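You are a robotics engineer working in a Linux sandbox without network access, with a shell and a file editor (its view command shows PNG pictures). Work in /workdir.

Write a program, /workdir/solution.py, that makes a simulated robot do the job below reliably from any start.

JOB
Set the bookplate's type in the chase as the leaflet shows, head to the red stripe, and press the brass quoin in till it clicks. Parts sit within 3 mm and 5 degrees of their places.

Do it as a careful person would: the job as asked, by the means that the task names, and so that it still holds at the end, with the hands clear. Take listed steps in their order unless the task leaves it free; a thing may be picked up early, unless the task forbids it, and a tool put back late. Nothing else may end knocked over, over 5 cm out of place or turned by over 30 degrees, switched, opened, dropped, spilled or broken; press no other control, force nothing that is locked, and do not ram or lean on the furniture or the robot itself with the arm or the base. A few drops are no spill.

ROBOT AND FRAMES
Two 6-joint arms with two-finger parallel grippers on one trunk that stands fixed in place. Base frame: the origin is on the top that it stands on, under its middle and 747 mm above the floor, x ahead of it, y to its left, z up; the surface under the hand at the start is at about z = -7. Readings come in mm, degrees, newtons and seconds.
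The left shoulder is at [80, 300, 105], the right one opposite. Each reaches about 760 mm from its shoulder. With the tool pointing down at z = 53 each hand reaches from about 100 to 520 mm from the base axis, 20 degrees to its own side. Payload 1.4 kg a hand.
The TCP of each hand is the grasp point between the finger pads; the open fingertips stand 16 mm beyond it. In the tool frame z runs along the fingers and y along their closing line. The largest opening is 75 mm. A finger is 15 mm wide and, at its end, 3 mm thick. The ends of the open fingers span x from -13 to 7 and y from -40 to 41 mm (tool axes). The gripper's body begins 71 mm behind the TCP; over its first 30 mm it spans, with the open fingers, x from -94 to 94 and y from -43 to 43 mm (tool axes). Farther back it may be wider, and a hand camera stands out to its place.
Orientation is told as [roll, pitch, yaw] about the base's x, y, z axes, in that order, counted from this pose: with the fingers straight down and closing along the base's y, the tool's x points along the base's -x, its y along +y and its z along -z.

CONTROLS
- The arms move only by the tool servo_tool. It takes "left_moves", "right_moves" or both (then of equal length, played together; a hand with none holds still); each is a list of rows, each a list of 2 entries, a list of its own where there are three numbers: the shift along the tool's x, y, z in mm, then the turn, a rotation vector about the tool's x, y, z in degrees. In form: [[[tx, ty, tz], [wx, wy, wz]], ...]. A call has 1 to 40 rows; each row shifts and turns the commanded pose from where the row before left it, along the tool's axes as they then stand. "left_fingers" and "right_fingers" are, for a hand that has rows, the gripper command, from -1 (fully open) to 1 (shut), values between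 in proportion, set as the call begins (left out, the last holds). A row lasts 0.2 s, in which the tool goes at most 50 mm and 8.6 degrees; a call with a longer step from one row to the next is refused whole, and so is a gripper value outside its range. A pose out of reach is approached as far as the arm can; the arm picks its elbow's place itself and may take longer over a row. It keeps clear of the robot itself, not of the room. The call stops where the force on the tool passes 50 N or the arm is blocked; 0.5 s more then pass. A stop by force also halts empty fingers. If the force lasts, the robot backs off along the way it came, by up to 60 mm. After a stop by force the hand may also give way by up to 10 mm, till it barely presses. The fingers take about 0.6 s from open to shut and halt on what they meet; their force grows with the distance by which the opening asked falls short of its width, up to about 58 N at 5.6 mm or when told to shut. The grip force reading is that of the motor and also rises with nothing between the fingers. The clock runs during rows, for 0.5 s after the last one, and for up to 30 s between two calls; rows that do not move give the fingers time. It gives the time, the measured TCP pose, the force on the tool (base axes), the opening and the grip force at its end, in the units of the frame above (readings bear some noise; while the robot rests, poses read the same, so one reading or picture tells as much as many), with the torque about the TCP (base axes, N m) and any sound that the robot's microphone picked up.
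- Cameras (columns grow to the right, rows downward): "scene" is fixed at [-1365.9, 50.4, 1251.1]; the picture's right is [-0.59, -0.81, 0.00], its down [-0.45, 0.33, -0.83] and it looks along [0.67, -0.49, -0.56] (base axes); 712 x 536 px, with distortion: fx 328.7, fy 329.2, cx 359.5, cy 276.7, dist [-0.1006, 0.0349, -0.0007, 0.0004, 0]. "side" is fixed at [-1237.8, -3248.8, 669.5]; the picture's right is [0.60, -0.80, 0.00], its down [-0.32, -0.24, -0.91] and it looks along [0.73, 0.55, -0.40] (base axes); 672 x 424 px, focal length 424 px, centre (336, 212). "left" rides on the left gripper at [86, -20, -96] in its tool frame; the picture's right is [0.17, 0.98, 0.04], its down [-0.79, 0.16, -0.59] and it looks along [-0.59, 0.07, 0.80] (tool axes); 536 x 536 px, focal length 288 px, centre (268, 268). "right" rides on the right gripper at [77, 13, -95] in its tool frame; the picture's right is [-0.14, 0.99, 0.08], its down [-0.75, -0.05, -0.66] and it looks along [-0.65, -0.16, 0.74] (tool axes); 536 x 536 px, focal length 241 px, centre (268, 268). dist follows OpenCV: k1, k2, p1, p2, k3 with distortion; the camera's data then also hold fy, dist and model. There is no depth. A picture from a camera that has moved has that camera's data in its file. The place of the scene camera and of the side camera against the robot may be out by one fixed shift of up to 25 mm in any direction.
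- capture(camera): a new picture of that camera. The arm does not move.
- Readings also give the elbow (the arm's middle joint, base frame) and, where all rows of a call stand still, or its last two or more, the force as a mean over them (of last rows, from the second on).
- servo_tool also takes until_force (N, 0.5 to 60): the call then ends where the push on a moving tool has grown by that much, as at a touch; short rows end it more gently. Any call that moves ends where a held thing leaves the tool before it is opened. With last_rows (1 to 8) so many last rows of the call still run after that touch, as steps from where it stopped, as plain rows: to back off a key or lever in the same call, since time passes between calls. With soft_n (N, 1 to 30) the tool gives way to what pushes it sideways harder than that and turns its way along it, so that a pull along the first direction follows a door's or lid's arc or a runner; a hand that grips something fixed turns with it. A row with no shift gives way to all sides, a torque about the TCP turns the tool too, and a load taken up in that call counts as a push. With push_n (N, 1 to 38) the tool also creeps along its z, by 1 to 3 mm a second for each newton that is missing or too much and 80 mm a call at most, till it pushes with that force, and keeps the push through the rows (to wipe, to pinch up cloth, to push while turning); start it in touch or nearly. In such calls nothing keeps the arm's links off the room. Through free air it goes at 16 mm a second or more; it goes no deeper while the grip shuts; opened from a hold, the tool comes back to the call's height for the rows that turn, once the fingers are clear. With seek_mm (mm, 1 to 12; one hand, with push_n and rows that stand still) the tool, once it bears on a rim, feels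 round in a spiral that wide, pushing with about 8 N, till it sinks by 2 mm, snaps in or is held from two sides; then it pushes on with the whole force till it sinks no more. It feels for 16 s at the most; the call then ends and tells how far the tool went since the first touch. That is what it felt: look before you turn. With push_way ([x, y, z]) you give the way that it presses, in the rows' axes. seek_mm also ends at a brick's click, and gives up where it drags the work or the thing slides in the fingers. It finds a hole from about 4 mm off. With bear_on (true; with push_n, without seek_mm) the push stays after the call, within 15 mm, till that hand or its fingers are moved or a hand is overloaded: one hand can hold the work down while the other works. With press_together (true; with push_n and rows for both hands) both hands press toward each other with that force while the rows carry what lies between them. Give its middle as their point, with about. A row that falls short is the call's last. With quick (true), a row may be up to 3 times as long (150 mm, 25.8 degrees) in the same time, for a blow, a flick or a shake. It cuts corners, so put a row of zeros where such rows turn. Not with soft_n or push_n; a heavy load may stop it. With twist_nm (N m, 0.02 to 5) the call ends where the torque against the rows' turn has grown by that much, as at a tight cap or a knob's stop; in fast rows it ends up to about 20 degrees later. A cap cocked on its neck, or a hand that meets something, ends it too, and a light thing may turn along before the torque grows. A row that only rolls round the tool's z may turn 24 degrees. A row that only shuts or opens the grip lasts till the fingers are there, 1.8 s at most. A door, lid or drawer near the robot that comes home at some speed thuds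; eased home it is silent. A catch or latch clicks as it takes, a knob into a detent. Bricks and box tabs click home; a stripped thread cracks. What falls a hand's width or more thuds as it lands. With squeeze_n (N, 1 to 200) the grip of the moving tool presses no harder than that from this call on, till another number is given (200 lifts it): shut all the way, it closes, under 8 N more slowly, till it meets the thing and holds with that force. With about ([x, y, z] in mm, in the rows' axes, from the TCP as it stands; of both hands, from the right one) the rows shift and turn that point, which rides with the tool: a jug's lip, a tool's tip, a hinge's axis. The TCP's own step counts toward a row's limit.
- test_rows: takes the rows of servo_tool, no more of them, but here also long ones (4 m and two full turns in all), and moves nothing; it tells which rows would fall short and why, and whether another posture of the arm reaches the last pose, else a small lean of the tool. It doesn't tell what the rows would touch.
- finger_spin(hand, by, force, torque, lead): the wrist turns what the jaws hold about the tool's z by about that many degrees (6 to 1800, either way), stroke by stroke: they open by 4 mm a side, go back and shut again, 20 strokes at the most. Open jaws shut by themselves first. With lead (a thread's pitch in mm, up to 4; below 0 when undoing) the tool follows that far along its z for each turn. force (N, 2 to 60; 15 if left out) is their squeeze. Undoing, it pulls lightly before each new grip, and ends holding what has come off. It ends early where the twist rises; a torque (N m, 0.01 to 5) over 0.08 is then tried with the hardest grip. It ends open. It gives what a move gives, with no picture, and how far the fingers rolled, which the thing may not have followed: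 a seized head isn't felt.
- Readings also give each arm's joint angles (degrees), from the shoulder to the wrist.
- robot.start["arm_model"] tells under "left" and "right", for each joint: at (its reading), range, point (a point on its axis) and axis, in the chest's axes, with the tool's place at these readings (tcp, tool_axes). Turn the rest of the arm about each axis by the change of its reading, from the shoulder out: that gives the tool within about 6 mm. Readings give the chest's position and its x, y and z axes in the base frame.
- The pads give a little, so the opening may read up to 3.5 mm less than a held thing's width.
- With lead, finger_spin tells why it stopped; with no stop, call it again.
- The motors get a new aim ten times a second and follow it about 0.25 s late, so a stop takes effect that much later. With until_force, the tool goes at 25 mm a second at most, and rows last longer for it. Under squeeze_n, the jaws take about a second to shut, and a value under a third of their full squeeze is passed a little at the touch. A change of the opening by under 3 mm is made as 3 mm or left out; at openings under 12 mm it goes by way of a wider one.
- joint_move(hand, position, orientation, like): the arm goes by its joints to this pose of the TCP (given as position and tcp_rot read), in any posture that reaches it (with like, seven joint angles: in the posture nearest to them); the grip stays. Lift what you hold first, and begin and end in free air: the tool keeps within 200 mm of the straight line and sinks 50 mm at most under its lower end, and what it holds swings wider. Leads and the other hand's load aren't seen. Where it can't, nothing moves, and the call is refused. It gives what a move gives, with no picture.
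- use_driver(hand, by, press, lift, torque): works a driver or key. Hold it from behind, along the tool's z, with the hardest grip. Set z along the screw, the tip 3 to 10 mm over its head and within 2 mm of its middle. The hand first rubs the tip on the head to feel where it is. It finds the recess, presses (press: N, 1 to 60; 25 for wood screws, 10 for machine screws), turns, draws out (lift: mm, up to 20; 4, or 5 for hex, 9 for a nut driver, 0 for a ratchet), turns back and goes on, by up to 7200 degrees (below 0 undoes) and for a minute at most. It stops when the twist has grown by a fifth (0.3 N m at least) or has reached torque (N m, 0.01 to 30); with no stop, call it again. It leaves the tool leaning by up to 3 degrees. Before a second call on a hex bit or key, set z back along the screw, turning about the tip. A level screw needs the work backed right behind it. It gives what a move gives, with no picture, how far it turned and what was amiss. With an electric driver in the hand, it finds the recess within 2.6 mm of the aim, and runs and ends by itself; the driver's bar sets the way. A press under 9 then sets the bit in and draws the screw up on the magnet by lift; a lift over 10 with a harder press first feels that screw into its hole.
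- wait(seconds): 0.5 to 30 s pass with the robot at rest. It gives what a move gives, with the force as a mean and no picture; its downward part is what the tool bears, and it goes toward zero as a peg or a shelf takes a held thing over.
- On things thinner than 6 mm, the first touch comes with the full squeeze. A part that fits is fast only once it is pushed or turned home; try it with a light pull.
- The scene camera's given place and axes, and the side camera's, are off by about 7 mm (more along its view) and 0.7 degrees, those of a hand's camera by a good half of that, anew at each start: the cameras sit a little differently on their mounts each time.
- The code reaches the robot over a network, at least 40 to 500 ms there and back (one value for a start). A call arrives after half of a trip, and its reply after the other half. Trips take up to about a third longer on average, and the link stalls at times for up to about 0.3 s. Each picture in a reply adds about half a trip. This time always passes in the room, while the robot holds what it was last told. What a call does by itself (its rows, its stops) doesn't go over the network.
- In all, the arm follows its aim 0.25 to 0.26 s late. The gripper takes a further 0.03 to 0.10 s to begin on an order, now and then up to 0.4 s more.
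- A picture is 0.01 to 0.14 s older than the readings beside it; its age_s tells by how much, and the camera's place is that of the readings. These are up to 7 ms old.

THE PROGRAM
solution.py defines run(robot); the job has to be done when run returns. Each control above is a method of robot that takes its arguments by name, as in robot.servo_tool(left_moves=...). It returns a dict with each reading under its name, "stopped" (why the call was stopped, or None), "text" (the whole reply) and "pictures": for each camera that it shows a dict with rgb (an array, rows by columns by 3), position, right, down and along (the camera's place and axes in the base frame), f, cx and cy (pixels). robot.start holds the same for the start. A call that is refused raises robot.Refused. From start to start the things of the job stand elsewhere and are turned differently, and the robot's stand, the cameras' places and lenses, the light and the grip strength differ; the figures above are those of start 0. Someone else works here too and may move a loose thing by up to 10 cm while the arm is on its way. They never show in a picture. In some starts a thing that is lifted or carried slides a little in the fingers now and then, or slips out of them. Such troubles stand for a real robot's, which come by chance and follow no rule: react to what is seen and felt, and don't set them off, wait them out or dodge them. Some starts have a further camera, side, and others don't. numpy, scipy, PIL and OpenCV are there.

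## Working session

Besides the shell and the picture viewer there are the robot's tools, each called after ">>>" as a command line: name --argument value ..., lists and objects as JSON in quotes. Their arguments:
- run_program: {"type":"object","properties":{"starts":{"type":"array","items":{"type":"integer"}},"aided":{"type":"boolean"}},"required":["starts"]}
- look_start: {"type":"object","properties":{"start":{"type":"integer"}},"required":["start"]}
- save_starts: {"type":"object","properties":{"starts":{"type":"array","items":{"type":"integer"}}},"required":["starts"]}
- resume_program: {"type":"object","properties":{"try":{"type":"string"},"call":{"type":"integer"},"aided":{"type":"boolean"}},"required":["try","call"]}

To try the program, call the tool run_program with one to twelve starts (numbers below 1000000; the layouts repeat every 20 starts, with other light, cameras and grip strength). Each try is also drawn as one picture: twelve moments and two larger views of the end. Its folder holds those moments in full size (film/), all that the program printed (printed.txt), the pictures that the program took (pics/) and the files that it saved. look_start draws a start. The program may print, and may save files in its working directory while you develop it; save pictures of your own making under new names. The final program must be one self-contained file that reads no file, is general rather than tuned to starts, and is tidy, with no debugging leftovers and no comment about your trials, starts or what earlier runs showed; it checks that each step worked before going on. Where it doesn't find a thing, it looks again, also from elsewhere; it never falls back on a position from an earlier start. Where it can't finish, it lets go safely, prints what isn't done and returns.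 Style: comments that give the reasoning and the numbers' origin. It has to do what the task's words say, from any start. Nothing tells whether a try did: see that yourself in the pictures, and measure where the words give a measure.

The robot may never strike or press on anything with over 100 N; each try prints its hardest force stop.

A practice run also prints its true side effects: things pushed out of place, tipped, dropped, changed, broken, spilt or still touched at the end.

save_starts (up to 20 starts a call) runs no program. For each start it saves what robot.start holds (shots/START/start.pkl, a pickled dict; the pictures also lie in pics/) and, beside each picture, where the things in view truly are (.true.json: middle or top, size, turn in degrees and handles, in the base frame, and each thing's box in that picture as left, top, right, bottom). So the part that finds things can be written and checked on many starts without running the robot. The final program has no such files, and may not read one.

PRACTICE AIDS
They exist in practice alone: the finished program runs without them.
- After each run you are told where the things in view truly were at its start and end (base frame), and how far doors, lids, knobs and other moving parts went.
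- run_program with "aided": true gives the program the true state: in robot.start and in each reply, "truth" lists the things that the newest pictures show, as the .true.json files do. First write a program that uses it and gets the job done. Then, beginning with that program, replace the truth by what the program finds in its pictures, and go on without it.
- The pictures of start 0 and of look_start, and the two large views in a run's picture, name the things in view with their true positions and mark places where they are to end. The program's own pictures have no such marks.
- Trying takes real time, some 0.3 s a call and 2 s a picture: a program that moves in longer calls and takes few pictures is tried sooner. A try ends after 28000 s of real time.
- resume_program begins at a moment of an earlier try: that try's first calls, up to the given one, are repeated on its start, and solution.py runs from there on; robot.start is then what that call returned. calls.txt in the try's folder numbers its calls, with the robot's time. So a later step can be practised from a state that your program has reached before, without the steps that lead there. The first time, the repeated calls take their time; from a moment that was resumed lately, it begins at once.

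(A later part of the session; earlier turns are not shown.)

```bash
cd /workdir && cat dev/src/80_room.py
```

```text
# ======================================================================================
# Where there is room. The leaflet is found by its outline. Bottles, bookends, cloth and
# walls are all paler than the mat: they are where most views see something pale.
# ======================================================================================

ROOM = np.array([[-200.0, -720.0], [860.0, 800.0]])
FOOT_PLATE = centred(86, 216, 22)  # under each arm


def cells_of(points, table, step):
    """Index into a 2-D or 3-D table over the room."""
    index = ((points[..., :table.ndim] - np.r_[ROOM[0], 0][:table.ndim]) / step + 0.5).astype(int)
    return tuple(np.moveaxis(np.clip(index, 0, np.array(table.shape) - 1), -1, 0))


def is_grey(hues):
    """Neither as orange as the bench nor as green as the other mat."""
    return (hues.sum(-1) < 0.3) & (hues @ [-1, 1] < 0.25)


def bare_mat(view, grid):
    """The corners of those quarters of the mat's cells of which the view shows both ruled sides."""
    ruling = np.zeros(view.rgb.shape[:2], np.uint8)
    cv2.polylines(ruling, list(np.int32(view.pieces[is_grey(view.piece_hues - view.tint)].round())), False, 1, 3)
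    crossings, ways = np.array(list(itertools.product(itertools.product(range(-18, 19), repeat=2),
                                                      itertools.product((-0.5, 0.5), repeat=2)))).swapaxes(0, 1)

    def in_quarters(shares):
        return (crossings[:, None] + ways[:, None] * shares) * GRID_PITCH @ grid[:3, :2].T + grid[:3, 3]

    seen = True
    for side in np.eye(2):
        points = in_quarters(np.outer(np.linspace(0.2, 1, 5), side))
        seen &= (sample(ruling, view.project(points)) * view.shows(points)).sum(1) >= 4
    return in_quarters([[0, 0], [1, 0], [1, 1], [0, 1]])[seen]


def foreignness(view, quarters):
    """How likely each pixel shows something that stands on the bench: 0 for wood, the green mat, and the grey
    mat as far as it goes on from its ruled quarters without an edge; 1 for what is paler than that; else 0.6."""
    small = cv2.resize(cv2.medianBlur(view.rgb, 9), None, fx=0.25, fy=0.25, interpolation=cv2.INTER_AREA)
    level, grey, square = np.log(small.mean(2, dtype=np.float32) + 20), is_grey(hue(small) - view.tint), np.ones((3, 3))
    ruled = np.zeros_like(level)
    for quarter in view.project(quarters):
        cv2.fillConvexPoly(ruled, np.int32(quarter - 1.5), 1, shift=2)
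    smooth = grey & (view.open_sight[2::4, 2::4] > 0) & (cv2.morphologyEx(level, cv2.MORPH_GRADIENT, square) < 0.08)
    regions, count = ndimage.label(ndimage.binary_opening(smooth, square))
    mat = np.float32(np.r_[0, ndimage.mean(ruled, regions, 1 + np.arange(count)) > 0.1][regions])
    total, weight = (sum(cv2.GaussianBlur(image, (0, 0), width) / width**2 for width in (3, 10, 40))
                     for image in (mat * level, mat))
    foreign = np.clip(0.6 + 2 * (level - total / (weight + 1e-20)), 0.6, 1) * grey * (1 - cv2.dilate(mat, square))
    return cv2.resize(foreign, tuple(view.size))


class Leaflet:
    """A board of 430 by 308 mm that leans back by 30 degrees. Its foot is a long pale edge that faces the robot."""

    BOARD = np.array([[-215, 154, 272], [-215, 0, 4.7], [215, 0, 4.7], [215, 154, 272]])
    DEPTH = 200  # with its prop

    def __init__(self, views, grid):
        outline = Shape()
        for (a, b), outward in zip(itertools.pairwise(self.BOARD), ((-1, 0, 0), (0, -1, 0), (1, 0, 0))):
            outline.line(a, b, [(0, -0.87, 0.5)] * 2, outward, step=12)

        def best_of(guesses):
            fits = [(fit_edges(views, outline.scaled(size), pose, [20, 8, 0, 0, 0, 3, 0.04], reach=16), size)
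                    for pose, size in guesses]
            return max(fits, key=lambda pair: pair[0].score * (pair[0].count > 100))

        fit, size = best_of((pose, 0.9) for pose in self.pale_edges(views, grid))
        fit, size = best_of((fit.pose @ shift(x), size) for x in range(-50, 51, 20) for size in (0.92, 1.02))
        # It may have caught on the printed frame, 10 mm inside either side.
        fit, size = best_of((fit.pose @ shift(x), size * fit.size + more) for x in (-5, 0, 5) for more in (0, 0.025, 0.05))
        say('leaflet', fit.score, size * fit.size, fit.pose[:2, 3], yaw_of(fit.pose))  #D
        if fit.score < 0.4:
            raise Trouble("the leaflet was not found")
        self.frame = fit.pose @ np.diag([size * fit.size] * 3 + [1])

    def pale_edges(self, views, grid):
        """Poses along the four clearest edges of the board's length, with grey in front and pale behind."""
        points = level_grid(BENCH + [[250, 0], [100, 0]], 5.0, self.BOARD[1, 2])
        pale = np.float32(from_above(views, points, lambda view: foreignness(view, bare_mat(view, grid)) ** 2))
        wood = np.float32(from_above(views, points, warmth))
        yaws, matches = np.arange(-150, -29, 3), []
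        for yaw in yaws:
            behind, before = (cv2.line(np.zeros((91, 91), np.float32), *np.int32(45.5 + ends[:, 1::-1]), 1, 2)
                              for ends in carry(turn(2, yaw), [[[-42, y, 0], [42, y, 0]] for y in (2, -3)]))
            matches.append((cv2.filter2D(pale, -1, behind - before) - cv2.filter2D(wood, -1, before)) / behind.sum())
        match, yaw = np.max(matches, axis=0), yaws[np.argmax(matches, axis=0)]
        peaks = np.argwhere(match == ndimage.maximum_filter(match, 21))
        return [flat(*points[i, j, :2], 0, yaw[i, j]) for i, j in peaks[np.argsort(-match[tuple(peaks.T)])[:4]]]

    def height_at(self, spots, margin):
        x, y, _ = np.moveaxis(carry(inv(self.frame), spots), -1, 0)
        height = np.interp(y + margin, self.BOARD[2:, 1], [0, self.BOARD[3, 2]]) * self.frame[2, 2]
        return height * (abs(x) < self.BOARD[3, 0] + margin) * (y < self.DEPTH + margin)

    def mask(self, view):
        """1 where the view shows the board."""
        edges = np.linspace(self.BOARD[:2], self.BOARD[:1:-1], 20)
        points = carry(self.frame, np.linspace(edges[:, 0], edges[:, 1], 20))
        ahead, mask = points[(points - view.eye) @ view.pose[:3, 2] > 10], np.zeros(view.rgb.shape[:2], np.float32)
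        return cv2.fillConvexPoly(mask, cv2.convexHull(np.int32(view.project(ahead))), 1) if len(ahead) else mask


class Room:
    STEP = 10.0

    def __init__(self, views, grid):
        self.grid, self.leaflet, self.spots = grid, Leaflet(views, grid), level_grid(ROOM, self.STEP, 0.0)
        self.levels = np.arange(30, 300, 20)  # from just over the parts, of which some are pale too
        self.air = self.spots[:, :, None] + np.outer(self.levels, [0, 0, 1])
        self.votes, self.voices = np.zeros((2, *self.air.shape[:3]), np.float32)
        self.ruled, self.known = np.zeros((2, *self.spots.shape[:2]), bool)
        self.cameras, self.open_mat, self.doubt = [], None, None
        for view in views:
            self.take_in(view)

    def take_in(self, view):
        """Let a view vote on every cell of air that it shows, unless a like view has done so."""
        if not view.on_grid or any(max(np.divide(apart(view.pose, pose), (60, 20))) < 1 for pose in self.cameras):
            return
        quarters = bare_mat(view, self.grid)
        if len(quarters) < 6:
            return
        self.cameras.append(view.pose)
        self.ruled[cells_of(quarters, self.ruled, self.STEP)] = True
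        shown = view.shows(self.air)
        pixels = tuple(np.int32(view.project(self.air[shown]) + 0.5).T[::-1])
        # Against the leaflet nothing can be told.
        voice = (1 - self.leaflet.mask(view)[pixels]) * np.minimum(300 / norm(self.air[shown] - view.eye), 1) ** 2
        self.voices[shown] += voice
        self.votes[shown] += voice * foreignness(view, quarters)[pixels]

    def settle(self, stock):
        """Work out for each cell of air how likely it is taken up, with a soft rim of about 20 mm."""
        self.known |= stock.chase.covers(self.spots, 15)
        for thing in stock.lying:
            self.known |= thing.distance_to(self.spots) < 18
        for side in SIDE:
            self.known |= (abs(self.spots - foot_of(side))[..., :2] < FOOT_PLATE[1, :2] + 15).all(2)
        share = (self.votes + 0.13) / (self.voices + 0.25)  # what no view shows comes out slightly doubtful
        solid = np.clip((share - 0.45) / 0.3, 0, 1) * ~self.known[..., None]
        solid = np.minimum.accumulate(solid, axis=2)  # nothing floats
        heights = np.arange(0, 400, self.STEP)
        solid = solid[..., abs(heights[:, None] - self.levels).argmin(1)] * (heights < 300)
        solid += 2 * (heights < self.leaflet.height_at(self.spots, 0)[..., None])
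        self.open_mat = ndimage.binary_closing(self.ruled, np.ones((12, 12))) & (solid[..., 0] < 0.3)
        for lump in stock.lumps:  # often only one flank of it was seen
            solid[norm(self.spots - lump) < 35, :5] += 0.3
        self.doubt = ndimage.gaussian_filter(np.float32(solid), 1.2)
```

```bash
cd /workdir && cat dev/src/90_job.py
```

```text
# ======================================================================================
# Looking about, taking parts and putting them down
# ======================================================================================

# Postures of the left arm (mirrored for the right) from which its camera sees its half of the
# mat. The hand stays high and near its own foot, where nothing tall stands.
SURVEY = np.array([[10, -20, 100, 85, 15, 85], [20, -20, 100, 85, -15, 85], [-10, -30, 115, 85, -30, 105],
                   [-30, 5, 87, 85, 0, 10], [-35, -10, 92, 85, 0, -80], [-20, -30, 112, 85, 30, -110],
                   [0, -25, 112, 85, 0, 0], PARKED])


def raised(pose, height):
    return shift(z=height) @ pose


class Hands:
    """Both arms, of which one works at a time while the other is parked."""

    def __init__(self, robot):
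        self.arms = [Arm(robot, side) for side in SIDE]
        self.room = self.stock = None
        self.in_hand = self.width = self.taken_from = None  # of the held part
        self.trying, self.shunned = None, []  # the tool pose now being worked at, and those that went wrong

    def tour(self):
        """Each arm's views from the survey postures."""
        surveys = []
        for arm in self.arms:
            surveys.append([])
            for posture in arm.mirrored(SURVEY):
                arm.travel([posture], FULL_OPENING)
                surveys[-1].append(arm.snap())
        return surveys

    def survey(self):
        """Calibrate both arms on the mat's ruling, and find everything."""
        for arm in self.arms:
            arm.travel([arm.mirrored(PARKED)], FULL_OPENING)
        surveys = [views + [arm.first_view] for arm, views in zip(self.arms, self.tour())]
        calibrate(self.arms, surveys)
        views = [view for views in surveys for view in views if view.on_grid]
        self.room, self.stock = Room(views, self.arm.grid), Stock(views)
        for arm, views in zip(self.arms, surveys): [keep(self, view, arm) for view in views]  #D

    def look(self):
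        view = self.arm.look()
        self.room.take_in(view)
        if self.stock.held:
            self.see_held(view)
        keep(self, view, self.arm)  #D
        return view

    def see_held(self, view):
        """Follow the part in the fingers. Between them it can slide two ways and pivot."""
        held = self.stock.held
        pose, others = self.arm.pose @ self.in_hand, self.stock.screens(but=held)
        if not self.grips():
            raise Trouble(f"the {held.kind.name} has left the fingers")
        free = abs(self.in_hand[1, :3]) < 0.7
        stayed = fit_edges([view], held.shape, pose, [0.3] * 3 + [0.5] * 3 + [0], 2, others)
        guess = search_edges([view], held.shape, pose, np.r_[8 * free, 20 * ~free], others)
        slid = fit_edges([view], held.shape, guess, np.r_[0.3 + free, 0.5 + 2 * ~free, 0], 3, others)
        # One camera judges distance poorly, so a slip counts only if it also shows across the picture.
        points = held.shape.pieces[:, 0][view.shows(carry(pose, held.shape.pieces[:, 0]))]
        pixels = norm(view.project(carry(slid.pose, points)) - view.project(carry(pose, points)))
        if slid.score > stayed.score + 0.08 or stayed.score < 0.45: say('  slip', to_vector(inv(pose) @ slid.pose).round(1), stayed.score, slid.score, pixels.mean(), self.arm.opening)  #D
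        if slid.score > stayed.score + 0.12 and pixels.sum() > 2.5 * len(pixels):
            self.in_hand = inv(self.arm.pose) @ slid.pose
        held.pose = self.arm.pose @ self.in_hand

    def grips(self):
        return abs(self.arm.opening - (self.width - 1)) < 3  # the pads give by a millimetre

    def look_round(self, spot, sides=3):
        """Views of a spot from several sides, as far as the arms can get there."""
        tools = np.array([flat(*spot[:2], 15, yaw) @ TOOL_DOWN @ turn(1, tilt) @ shift(z=-far)
                          for yaw in range(0, 360, 20) for tilt in (-15, 0, 15, 30, 45) for far in (90, 130, 180)])
        views, planner = [], self.planner()
        prices = np.array([planner.price(arm, tools, FULL_OPENING) + tools[:, 2, 3] / 100 for arm in self.arms])
        eyes = np.array([(tools @ arm.mount)[:, :3, 3] for arm in self.arms])
        while len(views) < sides and prices.min() < 6:
            changed = prices + [[arm is not self.arm] for arm in self.arms]
            a, t = np.unravel_index(changed.argmin(), prices.shape)
            self.go(self.arms[a], tools[t], FULL_OPENING)
            views.append(self.look())
            prices += 5 * np.exp(-(norm(eyes[..., :2] - eyes[a, t, :2]) / 100) ** 2)
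        return views

    def search(self):
        """Look for missing parts: over the whole bench from afar, then from near, place by place."""
        stock = self.stock
        self.park()
        views = []
        for arm, own in zip(self.arms, self.tour()):
            for view in own:
                arm.locate(view)
            views += own
        stock.update(views, np.r_[BENCH.mean(0), 0], norm(np.ptp(BENCH, axis=0)) / 2)
        for spot in [*stock.lumps, *level_grid(BENCH + [[110], [0]], 200, 0).reshape(-1, 3)]:
            if not stock.missing:
                return
            if views := self.look_round(spot, 2):
                stock.update(views, spot, 160)
        raise Trouble(f"the {stock.missing[0].name} cannot be found")

    # ---------------------------------------------------------------- moving

    def planner(self, but=None):
        self.room.settle(self.stock)
        return Planner(self.arms, self.room, self.stock, self.shunned, but)

    def travel(self, posture, opening=None):
        arm, held = self.arm, self.stock.held
        load = carry(self.in_hand, held.kind.body.pieces[::3, 0]) if held else np.zeros((0, 3))
        arm.travel(self.planner().route(arm, posture, max(arm.opening, opening or 0), load), opening)

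    def park(self):
        self.travel(self.arm.mirrored(PARKED))

    def go(self, arm, pose, opening=None, above=0.0):
        """Bring a hand to a pose, or to so far above it; the other arm makes way first."""
        if arm is not self.arm:
            self.park()
            self.arm = arm
        self.trying = pose
        self.travel(arm.model.posture(raised(pose, above)), opening)

    def steer(self, point, goal, **how):
        """Move a frame that rides with the tool to a goal. Up to a degree of lean is left as it is:
        so small a turn would be lost in the wrist's play, and the fingers would then miss."""
        lean = to_vector(self.arm.pose @ point @ inv(goal))[3:5]
        if norm(lean) < 1:
            goal = shift(*goal[:3, 3]) @ from_vector([0, 0, 0, *lean, 0]) @ shift(*-goal[:3, 3]) @ goal
        self.arm.move(goal @ inv(point), **how)

    def take(self, thing, hold, width):
        """From hovering over a part: look once more on the way down, grip it and lift it."""
        arm, stock = self.arm, self.stock
        self.steer(inv(hold), raised(thing.pose, 24))
        fit = fit_lying([self.look()], thing.shape, thing.pose, stock.screens(but=thing), reach=6)
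        if fit.score < 0.3:
            raise Trouble(f"the {thing.kind.name} is no longer under the hand")
        self.steer(inv(hold), fit.pose, step=6, exact=True)
        arm.fingers(0)
        self.width, self.taken_from = width, fit.pose
        if not self.grips():
            raise Trouble(f"the fingers did not close on the {thing.kind.name}")
        # The fingers have centred and squared the part; along them it lies where it did.
        self.look()
        slip = to_vector(inv(arm.pose) @ fit.pose @ hold)
        in_hand = from_vector(slip * [1, 0, 1, 0, 1, 0]) @ inv(hold)
        axis = abs(in_hand[1, :3]).argmax()
        roll = np.degrees(np.arcsin(in_hand[2, axis] * np.sign(in_hand[1, axis])))
        self.in_hand = about_pad(turn(0, -roll)) @ in_hand
        say('took', thing.kind.name, fit.score, slip.round(1), roll, arm.opening - width)  #D
        stock.loose.remove(thing)
        stock.held = thing
        arm.move(raised(arm.pose, HOVER))

    def let_go(self, spare):
        """Open the fingers by so much beyond the part, and lift the hand off it."""
        self.stock.held = None
        self.arm.fingers(self.width + spare)
        self.arm.move(raised(self.arm.pose, 16), step=4)
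        self.arm.move(raised(self.arm.pose, HOVER - 20))

    def put_down(self, poses, extra=0.0):
        """Set the held part on the mat, at the cheapest of these poses (each at an `extra` price),
        and leaning a little if the hand finds that easier."""
        arm, thing, leans = self.arm, self.stock.held, np.array([0, -7, 7, -15, 15])
        tools = np.array(poses) @ inv(self.in_hand) @ about_pad(turn(1, leans))[:, None]
        tools[..., 2, 3] = -(tools[..., 2, :3] @ carry(self.in_hand, thing.shape.pieces[:, 0]).T).min(-1)
        prices = self.planner().price(arm, raised(tools, 3), self.width + 10) + abs(leans[:, None]) / 19 + extra
        best = cheapest(prices, f"put the {thing.kind.name} down")
        say('put', prices[best], best)  #D
        pose, tool = poses[best[1]], tools[best]
        self.go(arm, tool, above=HOVER)
        if self.stock.strangers(self.look(), pose[:3, 3], thing.kind.size[0] / 2 + 25):
            raise Trouble(f"something lies where the {thing.kind.name} was to go")
        arm.move(raised(tool, 6))
        arm.move(raised(tool, -1), step=3, slack=12)
        thing.pose = pose
        self.stock.loose.append(thing)
        self.let_go(10)

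    def put_aside(self):
        """Lay the held part on a free spot nearby, the same way up as it was."""
        kind = self.stock.held.kind
        stops = self.planner().stops(kind, [kind.seated(self.taken_from)])
        self.put_down(stops, norm(stops[:, :3, 3] - self.arm.pose[:3, 3]) / 300)

    def shove(self, thing, hold, stop):
        self.arm.move(thing.pose @ hold, step=6, exact=True)
        self.stock.loose.remove(thing)
        self.arm.move(stop @ hold, step=5)
        self.arm.move(raised(stop @ hold, HOVER))
        self.stock.update(self.look_round(stop[:3, 3], 2), stop[:3, 3], 120)

    def bring_on(self, thing, goal, by_mat=False):
        """Take a part one step toward its goal. True if it is now held as it has to be set."""
        step = self.planner(but=thing).next_step(thing, goal, by_mat)
        if step.price > 2:  # perhaps only because little has been seen of the room there
            self.look_round(thing.middle, 2)
            step = self.planner(but=thing).next_step(thing, goal, by_mat)
        before = thing.pose
        self.go(step.arm, before @ step.hold, step.width and step.width + Planner.SPARE, above=HOVER)
        view = self.look()
        self.stock.see_loose(view, thing)
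        if self.stock.strangers(view, thing.middle, 100) or max(apart(before, thing.pose)) > 6:
            return False  # things lie otherwise than the plan had them
        if not step.width:
            self.shove(thing, step.hold, step.stop)
            return False
        self.take(thing, step.hold, step.width)
        if step.stop is not None:
            self.put_down([step.stop])
        return step.stop is None

    def back_off(self):
        """After a trouble: get the hand into free air, and empty."""
        arm, stock = self.arm, self.stock
        if stock.held and not self.grips():
            stock.held = None
        low = HOVER + 12 - carry(arm.pose, PAD)[2]
        if low > 10 and not stock.held:
            arm.fingers(arm.opening + 6, slack=30)
        arm.lift(max(low, 12))
        if stock.held:
            self.put_aside()


# ======================================================================================
# Setting the forme
# ======================================================================================

class Job(Hands):
    PATIENCE = 14  # troubles that are put up with

    def guide(self, slot, x, y, z, tilt=0.0, roll=0.0, step=3.0, slack=14.0, exact=False):
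        """Bring the held part to an offset from its place. `tilt` lowers its left end, `roll` its foot side."""
        goal = self.stock.chase.pose @ shift(*slot.place + [x, y, z]) @ turn(1, -tilt) @ turn(0, roll)
        self.steer(self.in_hand, goal, step=step, slack=slack, exact=exact)

    def check(self, slot):
        """Look where the held part is, as an offset from its place."""
        self.stock.see_chase(self.look())
        say('  at', self.stock.offset(slot, self.stock.held.pose).round(1), 'lag', (self.arm.lag @ self.stock.chase.pose[:3, :3]).round(1))  #D
        return self.stock.offset(slot, self.stock.held.pose)

    def line_up(self, slot, x, y, z, tilt=0.0, roll=0.0, within=3.0):
        for _ in range(3):
            self.guide(slot, x, y, z, tilt, roll, step=6, exact=within < 2)
            if norm((self.check(slot)[:3] - [x, y, z]) * [1, 1, 0.5]) < within:
                return

    def set_block(self, slot, x, y, top, wall):
        """Down beside its neighbour and then against it. A line's last block has no room for that on
        the floor, so it meets its neighbour above the wall and slides down along it."""
        level = wall + 4 if slot.closes_line else 3
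        self.line_up(slot, x, y, top)
        self.guide(slot, x, y, level, step=5)
        self.guide(slot, -3.5, y, level)
        self.guide(slot, -2.5, y, -3)

    def dip_in(self, slot, y, wall, tilt, roll=0.0):
        """A long part has a millimetre to spare at each end, less than the arm can be sure of. So it dips
        its left end in, feels the left wall with it, and comes down level along that."""
        level = wall + slot.kind.size[1] / 2 * np.sin(np.radians(roll))
        self.guide(slot, 3, y, level + 0.5, tilt, roll)
        self.guide(slot, -3.5, y, level + 0.5, tilt, roll)
        self.guide(slot, -3, y, level - 4, 0, roll)
        self.check(slot)  #D

    def set_strip(self, slot, ahead, y, top, wall):
        """Above the walls a strip first sweeps the line before it to the head. Then it backs off, since
        a finger needs 3 to 5 mm there. The bar has only 5.5 mm to the shoulders: it enters leaning
        back, which keeps the finger off the type, and then slides down along them."""
        self.line_up(slot, 0, y, top)
        self.guide(slot, 0, y, wall + 4, step=5)
        self.guide(slot, 0, 3, wall + 4, step=2)
        for other in ahead:
            other.thing.pose = self.stock.chase.pose @ shift(*other.place)
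        y, roll = (-3.2, 10) if slot.kind.name == "bar" else (-7, 0)
        self.guide(slot, 0, y, wall + 4)
        self.line_up(slot, 3, y, wall + 9, 4, roll, within=1.8)
        self.dip_in(slot, y, wall, 4, roll)
        self.guide(slot, -2, -7.5, wall - 3, 0, roll)
        self.guide(slot, -1, -7.5, wall - 5)
        self.guide(slot, -1, -7, -3)

    def set_quoin(self, slot, top, wall):
        """Its tapered foot finds the way between bar and wall. It is then pressed harder and harder,
        by aiming deeper and deeper, till it is heard; the last depth makes about 40 N."""
        y = (self.stock.offset(self.stock.slots[-2])[1] - 1.5) / 2  # the middle of the pocket, which is 1.5 mm wider
        self.arm.heard = ""
        self.line_up(slot, 3, y, top, 6, within=1.2)
        self.dip_in(slot, y, wall, 6)
        self.guide(slot, -1, y, 2)
        for depth in (5, 10, 15, 20, 24):
            z = self.check(slot)[2]
            if z > wall - 3 and depth > 10:
                break
            self.guide(slot, -0.5, y, z - depth, step=2, slack=32)
            say('  press', depth, self.arm.robot.last[self.arm.side + '_ft_force'], 'snap' in self.arm.heard)  #D
            if "snap" in self.arm.heard or "click" in self.arm.heard:
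                return self.guide(slot, -0.5, y, -2)
        raise Trouble("the quoin did not click")

    def set_in(self, slot):
        stock, kind = self.stock, slot.kind
        wall, top = stock.chase.rim - stock.chase.floor, stock.chase.type_top - stock.chase.floor + 5
        beside = [other for other in stock.filled if other.line == slot.line]
        ahead = [other for other in stock.filled if other.line == slot.line - 1]
        # It comes down 4 mm from its neighbour, and 8 mm from the line before, where a finger needs room.
        x = 4 + (stock.extent(beside)[1][0] - slot.place[0] + kind.size[0] / 2 if beside else -1)
        y = -8 + (stock.extent(ahead)[0][1] - slot.place[1] - kind.size[1] / 2 if ahead else 0)
        self.go(self.arm, stock.chase.pose @ shift(*slot.place + [x, y, 0]) @ inv(self.in_hand), above=top + 12)
        self.check(slot)
        if kind.ink:
            self.set_block(slot, x, y, top, wall)
        elif kind.name == "quoin":
            self.set_quoin(slot, top, wall)
        else:
            self.set_strip(slot, ahead, y + 3, top, wall)
        x, y, z, _, _, yaw = self.check(slot)
        if z > wall / 2:
            raise Trouble(f"the {kind.name} did not go down")
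        slot.thing = stock.held
        slot.thing.pose = stock.chase.pose @ flat(*slot.place + [x, y, 0], yaw)
        self.let_go(3.5 if kind.name == "bar" else 5.5)
        self.see_forme(slot)

    def see_forme(self, slot):
        """Look at the slot's line, and at the one before if that may have been pushed."""
        view, first = self.look(), slot.line - (not slot.kind.ink)
        self.stock.see_chase(view)
        if astray := self.stock.see_set([view], [other for other in self.stock.filled if other.line >= first]):
            raise Trouble(f"the {astray[0].kind.name} does not stand as it was set")

    def push_home(self, slot):
        """Push a strip toward the head with the shut fingers. They lean back so that their ends
        touch first, low down, where the push cannot tip it over."""
        stock = self.stock
        x, y = stock.offset(slot)[:2]
        spot = slot.place + [x, -slot.kind.size[1] / 2 - 2.8, min(9, 0.6 * slot.kind.size[1])]
        turns, planner = pushing_turns([13, 7, 0]), self.planner()
        tools = stock.chase.pose @ shift(*spot + [0, y - 4, 0]) @ turns
        prices = np.array([planner.price(arm, tools, 0, in_chase=True) + 0.5 * (arm is not self.arm) for arm in self.arms])
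        a, t = cheapest(prices - 15 * turns[:, 1, 2], f"push the {slot.kind.name} home")
        say('push', slot.kind.name, self.arms[a].side, t, prices.min())  #D

        def tips_to(y, z, step=12.0):
            self.steer(shift(*PAD), stock.chase.pose @ shift(*spot + [0, y, z]) @ turns[t] @ shift(*PAD), step=step)

        self.go(self.arms[a], tools[t], 0, above=40)
        stock.see_chase(self.look())
        tips_to(y - 4, 22)
        stock.see_chase(self.look())
        tips_to(y - 4, 0, step=5)
        tips_to(3, 0, step=2)
        self.look(); say('  pushed', (self.arm.lag @ stock.chase.pose[:3, :3]).round(1), (inv(stock.chase.pose) @ self.arm.pose @ shift(*PAD))[:3, 3] - spot)  #D
        slot.thing.pose = stock.chase.pose @ shift(*slot.place + [x, 0, 0])
        tips_to(-4, 0, step=4)
        tips_to(-4, 42)
        self.arm.fingers(50)
        self.see_forme(slot)

    def advance(self):
        """Do the next thing that the state of the forme calls for. False once nothing is left."""
        stock = self.stock
        empty = [slot for slot in stock.slots if not slot.thing]
        if not empty:
            return False
        index = stock.slots.index(empty[0])
        slot, before = empty[0], stock.slots[index - 1]
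        for later in stock.slots[index:]:
            if later.thing:  # set after a part that has since gone astray, so it has to come out again
                stock.loose.append(later.thing)
                later.thing = None
        in_the_way = [thing for thing in stock.loose if stock.chase.covers(thing.middle)]
        goal = stock.chase.pose @ shift(*slot.place)
        if stock.missing:
            self.search()
        elif in_the_way:
            self.bring_on(max(in_the_way, key=lambda thing: thing.middle[2]), goal, by_mat=True)
        elif before.kind.name in ("reglet", "bar") and stock.offset(before)[1] < -1.2:
            self.push_home(before)
        else:
            things = [thing for thing in stock.loose if thing.kind is slot.kind]
            if self.bring_on(max(things, key=lambda thing: thing.score), goal):
                self.set_in(slot)
        return True

    def recover(self):
        spot = carry(self.arm.pose, PAD) * [1, 1, 0]
        self.shunned.append(self.trying)
        self.back_off()
        self.stock.update(self.look_round(spot), spot, 160)

    def work(self):
        troubles, upset = 0, False
        for _ in range(150):
            try:
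                if not self.stock:
                    self.survey()
                elif upset:
                    self.recover()
                elif not self.advance():
                    self.stock.see_set(self.look_round(self.stock.chase.pose[:3, 3], 2), self.stock.filled)
                    return self.park()
                upset = False
            except Trouble as trouble:
                say('Trouble', trouble, [f.name for f in traceback.extract_tb(trouble.__traceback__)][1:])  #D
                troubles, upset = troubles + 1, True
                if troubles > 3: raise  #D
                if troubles > self.PATIENCE:
                    raise


def run(robot):
    robot = Spy(robot)  #D
    try:
        Job(robot).work()
    except Trouble as trouble:
        print(f"Not done: {trouble}")
```

```bash
cd /workdir && cat dev/src/75_stock.py dev/src/50_arm.py
```

```text
# ======================================================================================
# Keeping track of what is where
# ======================================================================================

def nearest_way(pose, other):
    """The pose or its half turn, whichever is nearer to the other."""
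    return min(pose, pose @ turn(2, 180), key=lambda way: apart(way, other)[1])


class Slot:
    """A place in the forme (its middle on the floor, in the chase's axes) and the part that is set there."""

    def __init__(self, kind, line, place, closes_line):
        self.kind, self.line, self.place, self.closes_line = kind, line, np.array(place), closes_line
        self.thing = None


class Stock:
    """The chase and the parts as last seen: loose, held, or set in their slots."""

    def __init__(self, views):
        self.chase = find_chase(views)
        self.kinds = make_kinds(self.chase.scale)
        # The spare letters vary in size by themselves.
        self.letters = [self.kinds[name] for name in BLOCKS]
        self.letters += [make_block(name, size * self.chase.scale) for name in "FP" for size in (0.9, 1.1)]
        self.slots, self.loose, self.held = [], [], None
        self.lumps = []  # where something wooden lies that could not be read
        y = self.chase.head
        for line, names in enumerate(FORME):
            sizes = np.array([self.kinds[name].size for name in names])
            xs = np.cumsum(sizes[:, 0]) - sizes[:, 0] / 2 - sizes[:, 0].sum() / 2
            self.slots += [Slot(self.kinds[name], line, [x, y - sizes[0, 1] / 2, self.chase.floor], x == xs[-1])
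                           for name, x in zip(names, xs)]
            y -= sizes[0, 1]
        self.add_new(views, BENCH)

    @property
    def filled(self):
        return [slot for slot in self.slots if slot.thing]

    @property
    def lying(self):
        return self.loose + [slot.thing for slot in self.filled]

    @property
    def missing(self):
        """The kinds of which fewer are known than the forme needs."""
        known = collections.Counter(thing.kind for thing in self.lying + [self.held] if thing)
        return list(collections.Counter(slot.kind for slot in self.slots) - known)

    def screens(self, but=None):
        """What may hide something else from a camera."""
        return [(thing.shape, thing.pose) for thing in self.lying + [self.chase, self.held] if thing not in (but, None)]

    def is_new(self, point, margin=4.0):
        """True if nothing known takes up this point."""
        local, boxes = carry(inv(self.chase.pose), point), self.chase.shape.boxes
        in_chase = ((local > boxes[:, 0]) & (local < boxes[:, 1])).all(1).any()
        return not in_chase and all(thing.distance_to(point) > margin for thing in self.lying)

    def offset(self, slot, pose=None):
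        """Shift and turn of a pose (or of the slot's part) from the slot's place, in the chase's axes."""
        local = shift(*-slot.place) @ inv(self.chase.pose) @ (slot.thing.pose if pose is None else pose)
        return to_vector(nearest_way(local, np.eye(4)))

    def extent(self, slots):
        """The corners of the set parts' common bounds, in the chase's axes."""
        points = carry(inv(self.chase.pose), np.concatenate([slot.thing.corners for slot in slots]))
        return points.min(0), points.max(0)

    # ---------------------------------------------------------------- close to where it was

    def see_loose(self, view, thing):
        kind, others = thing.kind, self.screens(but=thing)
        if kind.ink and thing.pose[2, 2] > 0.999:
            found = read_block(view, self.letters, thing.middle, 15, thing.pose[2, 3], others)
        else:
            found = best_way([view], kind, refit_lying([view], kind.body, thing.pose, 10, 8, others).pose, others)
        say('see', kind.name, view.on_grid, to_vector(inv(thing.pose) @ found.pose).round(1), found.score)  #D
        if found.score < 0.48 or found.kind is not kind:
            self.loose.remove(thing)
            raise Trouble(f"the {kind.name} is not where it was")
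        thing.pose = nearest_way(found.pose, thing.pose) if kind.either_way else found.pose

    def strangers(self, view, spot, radius):
        """Note wooden things near a spot that were not known. True if there are any."""
        spots = [other for other in patches([view], around(spot, radius + 40), warmth, self.screens())
                 if norm((other - spot)[:2]) < radius and self.is_new(other, 12)
                 and all(norm(other - lump) > 25 for lump in self.lumps)]
        if spots: say('strangers', spots)  #D
        self.lumps += spots
        return bool(spots)

    def move_chase(self, pose):
        for slot in self.filled:
            slot.thing.pose = pose @ inv(self.chase.pose) @ slot.thing.pose
        self.chase.pose = pose

    def see_chase(self, view):
        chase, others = self.chase, self.screens(but=self.chase)
        guess = flat(*chase.pose[:2, 3], 0, yaw_of(chase.pose))
        guess = search_edges([view], chase.shape, guess, np.array([10, 10, 0, 0, 0, 4]), others)
        fit = fit_edges([view], chase.shape, guess, [3, 3, 1, 0.4, 0.4, 2, 0], others=others)
        if apart(chase.pose, fit.pose)[0] > 1.2 or fit.score < 0.5 or not view.on_grid: say('  chase', view.on_grid, to_vector(inv(chase.pose) @ fit.pose).round(1), fit.score)  #D
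        if fit.score < 0.35:
            raise Trouble("the chase is not where it was")
        self.move_chase(fit.pose)

    def see_set(self, views, slots):
        """Fit set parts anew, as far as the views show them. Gives the slots whose parts are not there."""
        astray = []
        for slot in slots[::-1]:
            thing = slot.thing
            fit = refit_lying(views, thing.shape, thing.pose, [3, 9, 0], 4, self.screens(but=thing))
            thing.score = fit.score * (fit.count > 0.15 * len(thing.shape.pieces))  #D
            if fit.count > 0.15 * len(thing.shape.pieces):
                if fit.score > 0.3:
                    thing.pose = fit.pose
                else:
                    astray.append(slot)
        say('  forme', ' '.join('%s %.1f %.1f %.0f (%.1f)' % (s.kind.name, *self.offset(s)[[0, 1, 5]], s.thing.score) for s in slots if s.thing))  #D
        return astray

    # ---------------------------------------------------------------- anywhere in an area

    def is_gone(self, views, thing, shape):
        fit = fit_lying(views, shape, thing.pose, self.screens(but=thing), reach=3)
        return fit.count > 0.3 * len(shape.pieces) and fit.score < 0.35

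    def update(self, views, spot, radius):
        """Bring everything round a spot up to date."""
        chase, area = self.chase, np.clip(around(spot, radius), *BENCH)
        if chase.covers(spot, radius) and self.is_gone(views, chase, chase.shape):
            self.move_chase(find_chase(views, around(chase.pose[:, 3], 260), [chase.scale]).pose)
        gone = [thing for thing in self.loose if norm(thing.middle - spot) < radius
                and self.is_gone(best_views(views, thing.corners, 3), thing, thing.kind.body)]
        say('gone', [thing.kind.name for thing in gone])  #D
        self.loose = [thing for thing in self.loose if thing not in gone]
        places = []
        if chase.covers(spot, 60):
            for slot in self.see_set(best_views(views, carry(chase.pose, chase.stripe), 3), self.filled):
                slot.thing = None
            places = [(around(chase.pose[:, 3], 130), level) for level in (chase.floor, chase.rim, chase.type_top)]
        self.add_new(views, area, places)
        for slot, thing in itertools.product(self.slots, self.loose):
            if not slot.thing and thing.kind is slot.kind and (abs(self.offset(slot, thing.pose)) < [3, 12, 3, 5, 5, 5]).all():
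                self.loose.remove(thing)
                slot.thing = thing

    def add_new(self, views, area, places=()):
        """Read the upright blocks that are not known yet, then look for whatever is still missing:
        on the mat, and in the further `places` (area, level)."""
        spots = patches(views, area, warmth, self.screens())
        self.read(views, spots)
        if any(kind.ink for kind in self.missing):
            self.read(views, patches(views, area, contrast, self.screens()))
        for kind in sorted(self.missing, key=lambda kind: bool(kind.ink)):
            areas = [around(spot, 50) for spot in spots if self.is_new(spot, 12)] if kind.ink else [area]
            self.seek(views, kind, [(area, 0.0) for area in areas] + list(places))
        self.lumps = [spot for spot in self.lumps if (np.clip(spot[:2], *area) != spot[:2]).any()]
        self.lumps += [spot for spot in spots if self.is_new(spot, 12)]
        say('stock', self.chase.scale, ' '.join('%s:%.2f%s' % (b.kind.name, b.score, '' if b.pose[2, 2] > .9 else '~') for b in self.loose if b.score < .8 or b.pose[2, 2] < .9), 'missing', [k.name for k in self.missing], 'lumps', len(self.lumps))  #D

    def read(self, views, spots):
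        reads = [read_block(view, self.letters, spot, 20) for spot in spots if self.is_new(spot)
                 for view in best_views(views, spot + corners(*centred(36, 36, 8)), 2)]
        for block in sorted(reads, key=lambda block: -block.score):
            if block.score > 0.72 and self.is_new(block.middle, 6):
                self.loose.append(block)

    def seek(self, views, kind, places):
        """Look for a part, lying any way up, in these areas at these levels."""
        found = [thing for area, floor in places for thing in find_plain(views, kind, area, floor, self.screens(), self.is_new)]
        for thing in found:
            # Wood and brass are mostly warmer than what is round them; the bar is as grey as the mat.
            inner, outer = (hue_at(views, thing.middle + share * (thing.corners - thing.middle)) for share in (0.3, [2, 2, 0]))
            thing.score += np.clip(0.3 * (inner - outer).sum() - 0.04, -0.05, 0.05) * (-1 if kind.name == "bar" else 1)
        self.loose += sorted((thing for thing in found if thing.score > 0.5), key=lambda thing: thing.score)[-1:]


# ======================================================================================
# Moving an arm and looking through its camera
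# ======================================================================================

GRID_SUPPORT = 150  # pixels of line, each way, that make a view's place certain
SWING_PLAY = 0.165  # degrees by which the arm trails its first motor, either way; no weight takes up that play
PARKED = np.array([20.0, -25, 112, 85, 0, 0])  # the left arm drawn in and aside, its hand high over its own foot


class Arm:
    """One arm. `aim` and `read` are poses as the robot reckons them; `pose` is the true one."""

    def __init__(self, robot, side):
        self.robot, self.side = robot, side
        self.model = ArmModel(side)
        self.fix = np.eye(4)  # what the last picture showed beyond the model
        self.heard, self.swing = "", 0.0
        self.take(robot.start)
        self.aim = self.read
        self.first_view = self.as_view(robot.start["pictures"][side])
        self.mount = inv(self.read) @ self.first_view.told_pose
        self.tint, self.grid = np.zeros(2), np.eye(4)

    def take(self, reply):
        roll, pitch, yaw = reply[self.side + "_tcp_rot"]
        self.read = flat(*reply[self.side + "_position"], yaw) @ turn(1, pitch) @ turn(0, roll) @ TOOL_DOWN
        self.joints = inverse(self.side, self.read)  # finer than the joint readings' tenth of a degree
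        self.joints[0] = self.trail(self.joints[0])
        self.opening = reply[self.side + "_opening"]

    def mirrored(self, postures):
        """Postures given for the left arm, as this arm takes them."""
        return postures * SIDE[self.side] ** np.array([1, 0, 0, 0, 1, 1])

    def trail(self, motor):
        self.swing = np.clip(self.swing, motor - SWING_PLAY, motor + SWING_PLAY)
        return self.swing

    @property
    def pose(self):
        return self.model.pose(self.joints) @ self.fix

    @property
    def lag(self):
        """From the hand to its aim, in the world's axes. The arm is soft, so this is what it
        presses with: about 2 N a mm. It is much steadier than the force reading."""
        return self.aim[:3, 3] - self.read[:3, 3]

    def follow(self, aims, opening=None, slack=8.0, **options):
        """Run through the aims, a row each. The hand may end `slack` mm from the last one."""
        if opening is not None:
            options[self.side + "_fingers"] = float(np.clip(1 - 2 * opening / FULL_OPENING, -1, 1))
        for first in range(0, len(aims), 40):
            steps = [to_vector(inv(a) @ b) for a, b in itertools.pairwise([self.aim, *aims[first:first + 40]])]
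            options[self.side + "_moves"] = np.reshape(steps, (-1, 2, 3)).tolist()
            try:
                reply = self.robot.servo_tool(**options)
            except self.robot.Refused as refusal:
                raise Trouble(f"a move was refused: {refusal}")
            for aim in aims[first:first + 40][:-2]:
                self.trail(inverse(self.side, aim)[0])
            self.take(reply)
            self.heard += reply["text"].lower()
            self.aim = aims[first:first + 40][-1]
            mm, degrees = apart(self.aim, self.read)
            if reply["stopped"] or mm > slack or degrees > slack / 3:
                say('short', mm, degrees, inverse(self.side, self.aim), self.joints, [l for l in reply['text'].splitlines() if not l.startswith(('left', 'right', 'chest', 'time'))])  #D
                self.aim = self.read  # after a move that fell short the robot goes on from where it is
                raise Trouble(f"the {self.side} arm fell short: {reply['stopped']}")

    def fingers(self, opening, slack=8.0):
        self.follow([self.aim] * 4, opening, slack)

    def travel(self, postures, opening=None):
        """Go through postures, straight in the joints."""
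        fine = np.concatenate([np.linspace(a, b, 2 + int(norm(b - a)))
                               for a, b in itertools.pairwise([inverse(self.side, self.aim), *postures])])
        aims = [self.aim]
        for pose in forward(self.side, fine):
            if max(np.divide(apart(aims[-1], pose), (26, 6))) > 1:  # with a fine step more, within a row's limit
                aims.append(pose)
        self.fix = np.eye(4)
        self.follow(aims[1:] + [pose, pose], opening)
        # The robot never tells its own aim. In free air the hand scatters round it, so this closes in on it.
        self.aim = self.aim @ from_vector(0.3 * to_vector(inv(self.aim) @ self.read))

    def reading_for(self, pose):
        joints = self.model.posture(pose @ inv(self.fix))
        if joint_room(joints) < 0:
            raise Trouble(f"a pose is out of the {self.side} arm's reach")
        joints[0] += np.clip(5 * (joints[0] - self.swing), -SWING_PLAY, SWING_PLAY)
        return forward(self.side, joints)

    def move(self, pose, step=12.0, slack=8.0, exact=False):
        """Go straight to a true pose, `step` mm a row. The joints stick; to be `exact`, the aim is
        then moved on by most of what is missing, till the hand is within 0.7 mm."""
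        goal = self.reading_for(pose)
        self.follow(between(self.aim, goal, step, step / 2.5) + [goal], slack=slack)
        for _ in range(4 if exact else 0):
            missing = goal[:3, 3] - self.read[:3, 3]
            if norm(missing) < 0.9:
                break
            self.follow([shift(*0.4 * missing) @ self.aim], slack=slack)

    def lift(self, height):
        """Straight up as far as the joints allow, whatever state the arm is in."""
        joints = np.clip(inverse(self.side, shift(z=height) @ self.read), *JOINT_RANGE.T)
        self.follow(between(self.aim, forward(self.side, joints), 6, 3), slack=40)
        self.aim = self.read

    def as_view(self, picture):
        view = View(picture)
        view.joints, view.opening = self.joints, self.opening
        return view

    def snap(self):
        return self.as_view(self.robot.capture(camera=self.side)["pictures"][self.side])

    def prepare(self, view):
        view.pose, view.tint = self.model.pose(view.joints) @ self.mount, self.tint
        view.open_sight = sight_past_hand(view, self.mount, view.opening)

    def locate(self, view):
        """Place a view on the grid, if it shows enough of it and that fits the readings."""
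        self.prepare(view)
        expected = inv(self.grid) @ view.pose
        pose, support = refine_on_grid(view, expected, trust=(3, 0.7))
        if support < 4 * GRID_SUPPORT and (start := search_grid(view, expected)) is not None:
            pose, support = max((pose, support), refine_on_grid(view, start, trust=(10, 2)), key=lambda r: r[1])
        mm, degrees = apart(pose, expected)
        if support > GRID_SUPPORT and mm < 22 and degrees < 4:
            view.pose, view.on_grid = self.grid @ pose, True

    def look(self):
        """A new picture, which also tells where the hand truly is."""
        view = self.snap()
        self.locate(view)
        if view.on_grid:
            hand = view.pose @ inv(self.mount)
            if norm(np.array(self.model.joints) - self.joints).min() > 6:
                self.model.learn([self.joints], [hand])
            self.fix = inv(self.model.pose(self.joints)) @ hand
        view.pose = self.pose @ self.mount
        return view


def sharpness(view, points):
    """A weight for how well a view resolves level points: about 1 from 300 mm straight above."""
    return (view.eye[2] * 300**2 / norm(points - view.eye) ** 3) ** 2


def from_above(views, points, values):
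    """Mean of the views' `values` at the points, weighted by how well each view shows them."""
    total = weights = 0.0
    for view in views:
        weight = view.shows(points) * sharpness(view, points)
        total, weights = total + weight * sample(values(view), view.project(points)), weights + weight
    return total / (weights + 1e-4)


def warmth(view):
    """How much more orange than the mat each pixel is, 0 to 1: wood and brass stand out."""
    return np.clip((hue(view.rgb) - np.float32(view.tint)).sum(2), 0, 1)


def calibrate(arms, surveys):
    """From each arm's survey views: its camera's seat and tint, the grid's pose, the arm's model."""
    grids, groups = [], []
    for arm, views in zip(arms, surveys):
        arm.mount = find_mount(views, arm.mount)
        arm.tint = np.median(np.concatenate([view.piece_hues[view.pieces[:, 0, 1] < view.centre[1]] for view in views
                                             if view.pose[1, 2] * SIDE[arm.side] < 0.3]), axis=0)
        for view in views:
            arm.prepare(view)
        grid, agreeing = count_cells(arm.model, views, arm.mount)
        grids.append(grid)
        groups.append(agreeing)
    # The arms can disagree by half a cell, so what both see between them decides on the cell.
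    x, y = np.mgrid[50:550:4, -300:300:4]
    spots = carry(inv(grids[0]), np.dstack([x, y, 0 * x + 12]))
    first = from_above(groups[0], spots, warmth)
    nearest = np.round((carry(inv(grids[0]), [300, 0, 0]) - carry(inv(grids[1]), [300, 0, 0]))[:2] / GRID_PITCH)

    def likeness(offset):
        pair = first, from_above(groups[1], spots - np.r_[offset, 0], warmth)
        return np.multiply(*(image - cv2.GaussianBlur(image, (0, 0), 6) for image in pair)).sum()

    offset = max(((nearest + cells) * GRID_PITCH for cells in itertools.product((-1, 0, 1), repeat=2)), key=likeness)
    grid = shift(z=GRID_HEIGHT) @ grids[0] @ from_vector(to_vector(inv(grids[0]) @ grids[1] @ shift(*-offset)) / 2)
    for arm, views, agreeing, own in zip(arms, surveys, groups, (grid, grid @ shift(*offset))):
        arm.grid = grid
        arm.model.learn([view.joints for view in agreeing],
                        [own @ view.pose @ inv(arm.mount) for view in agreeing], rounds=40)
        for view in views:
            arm.locate(view)
```

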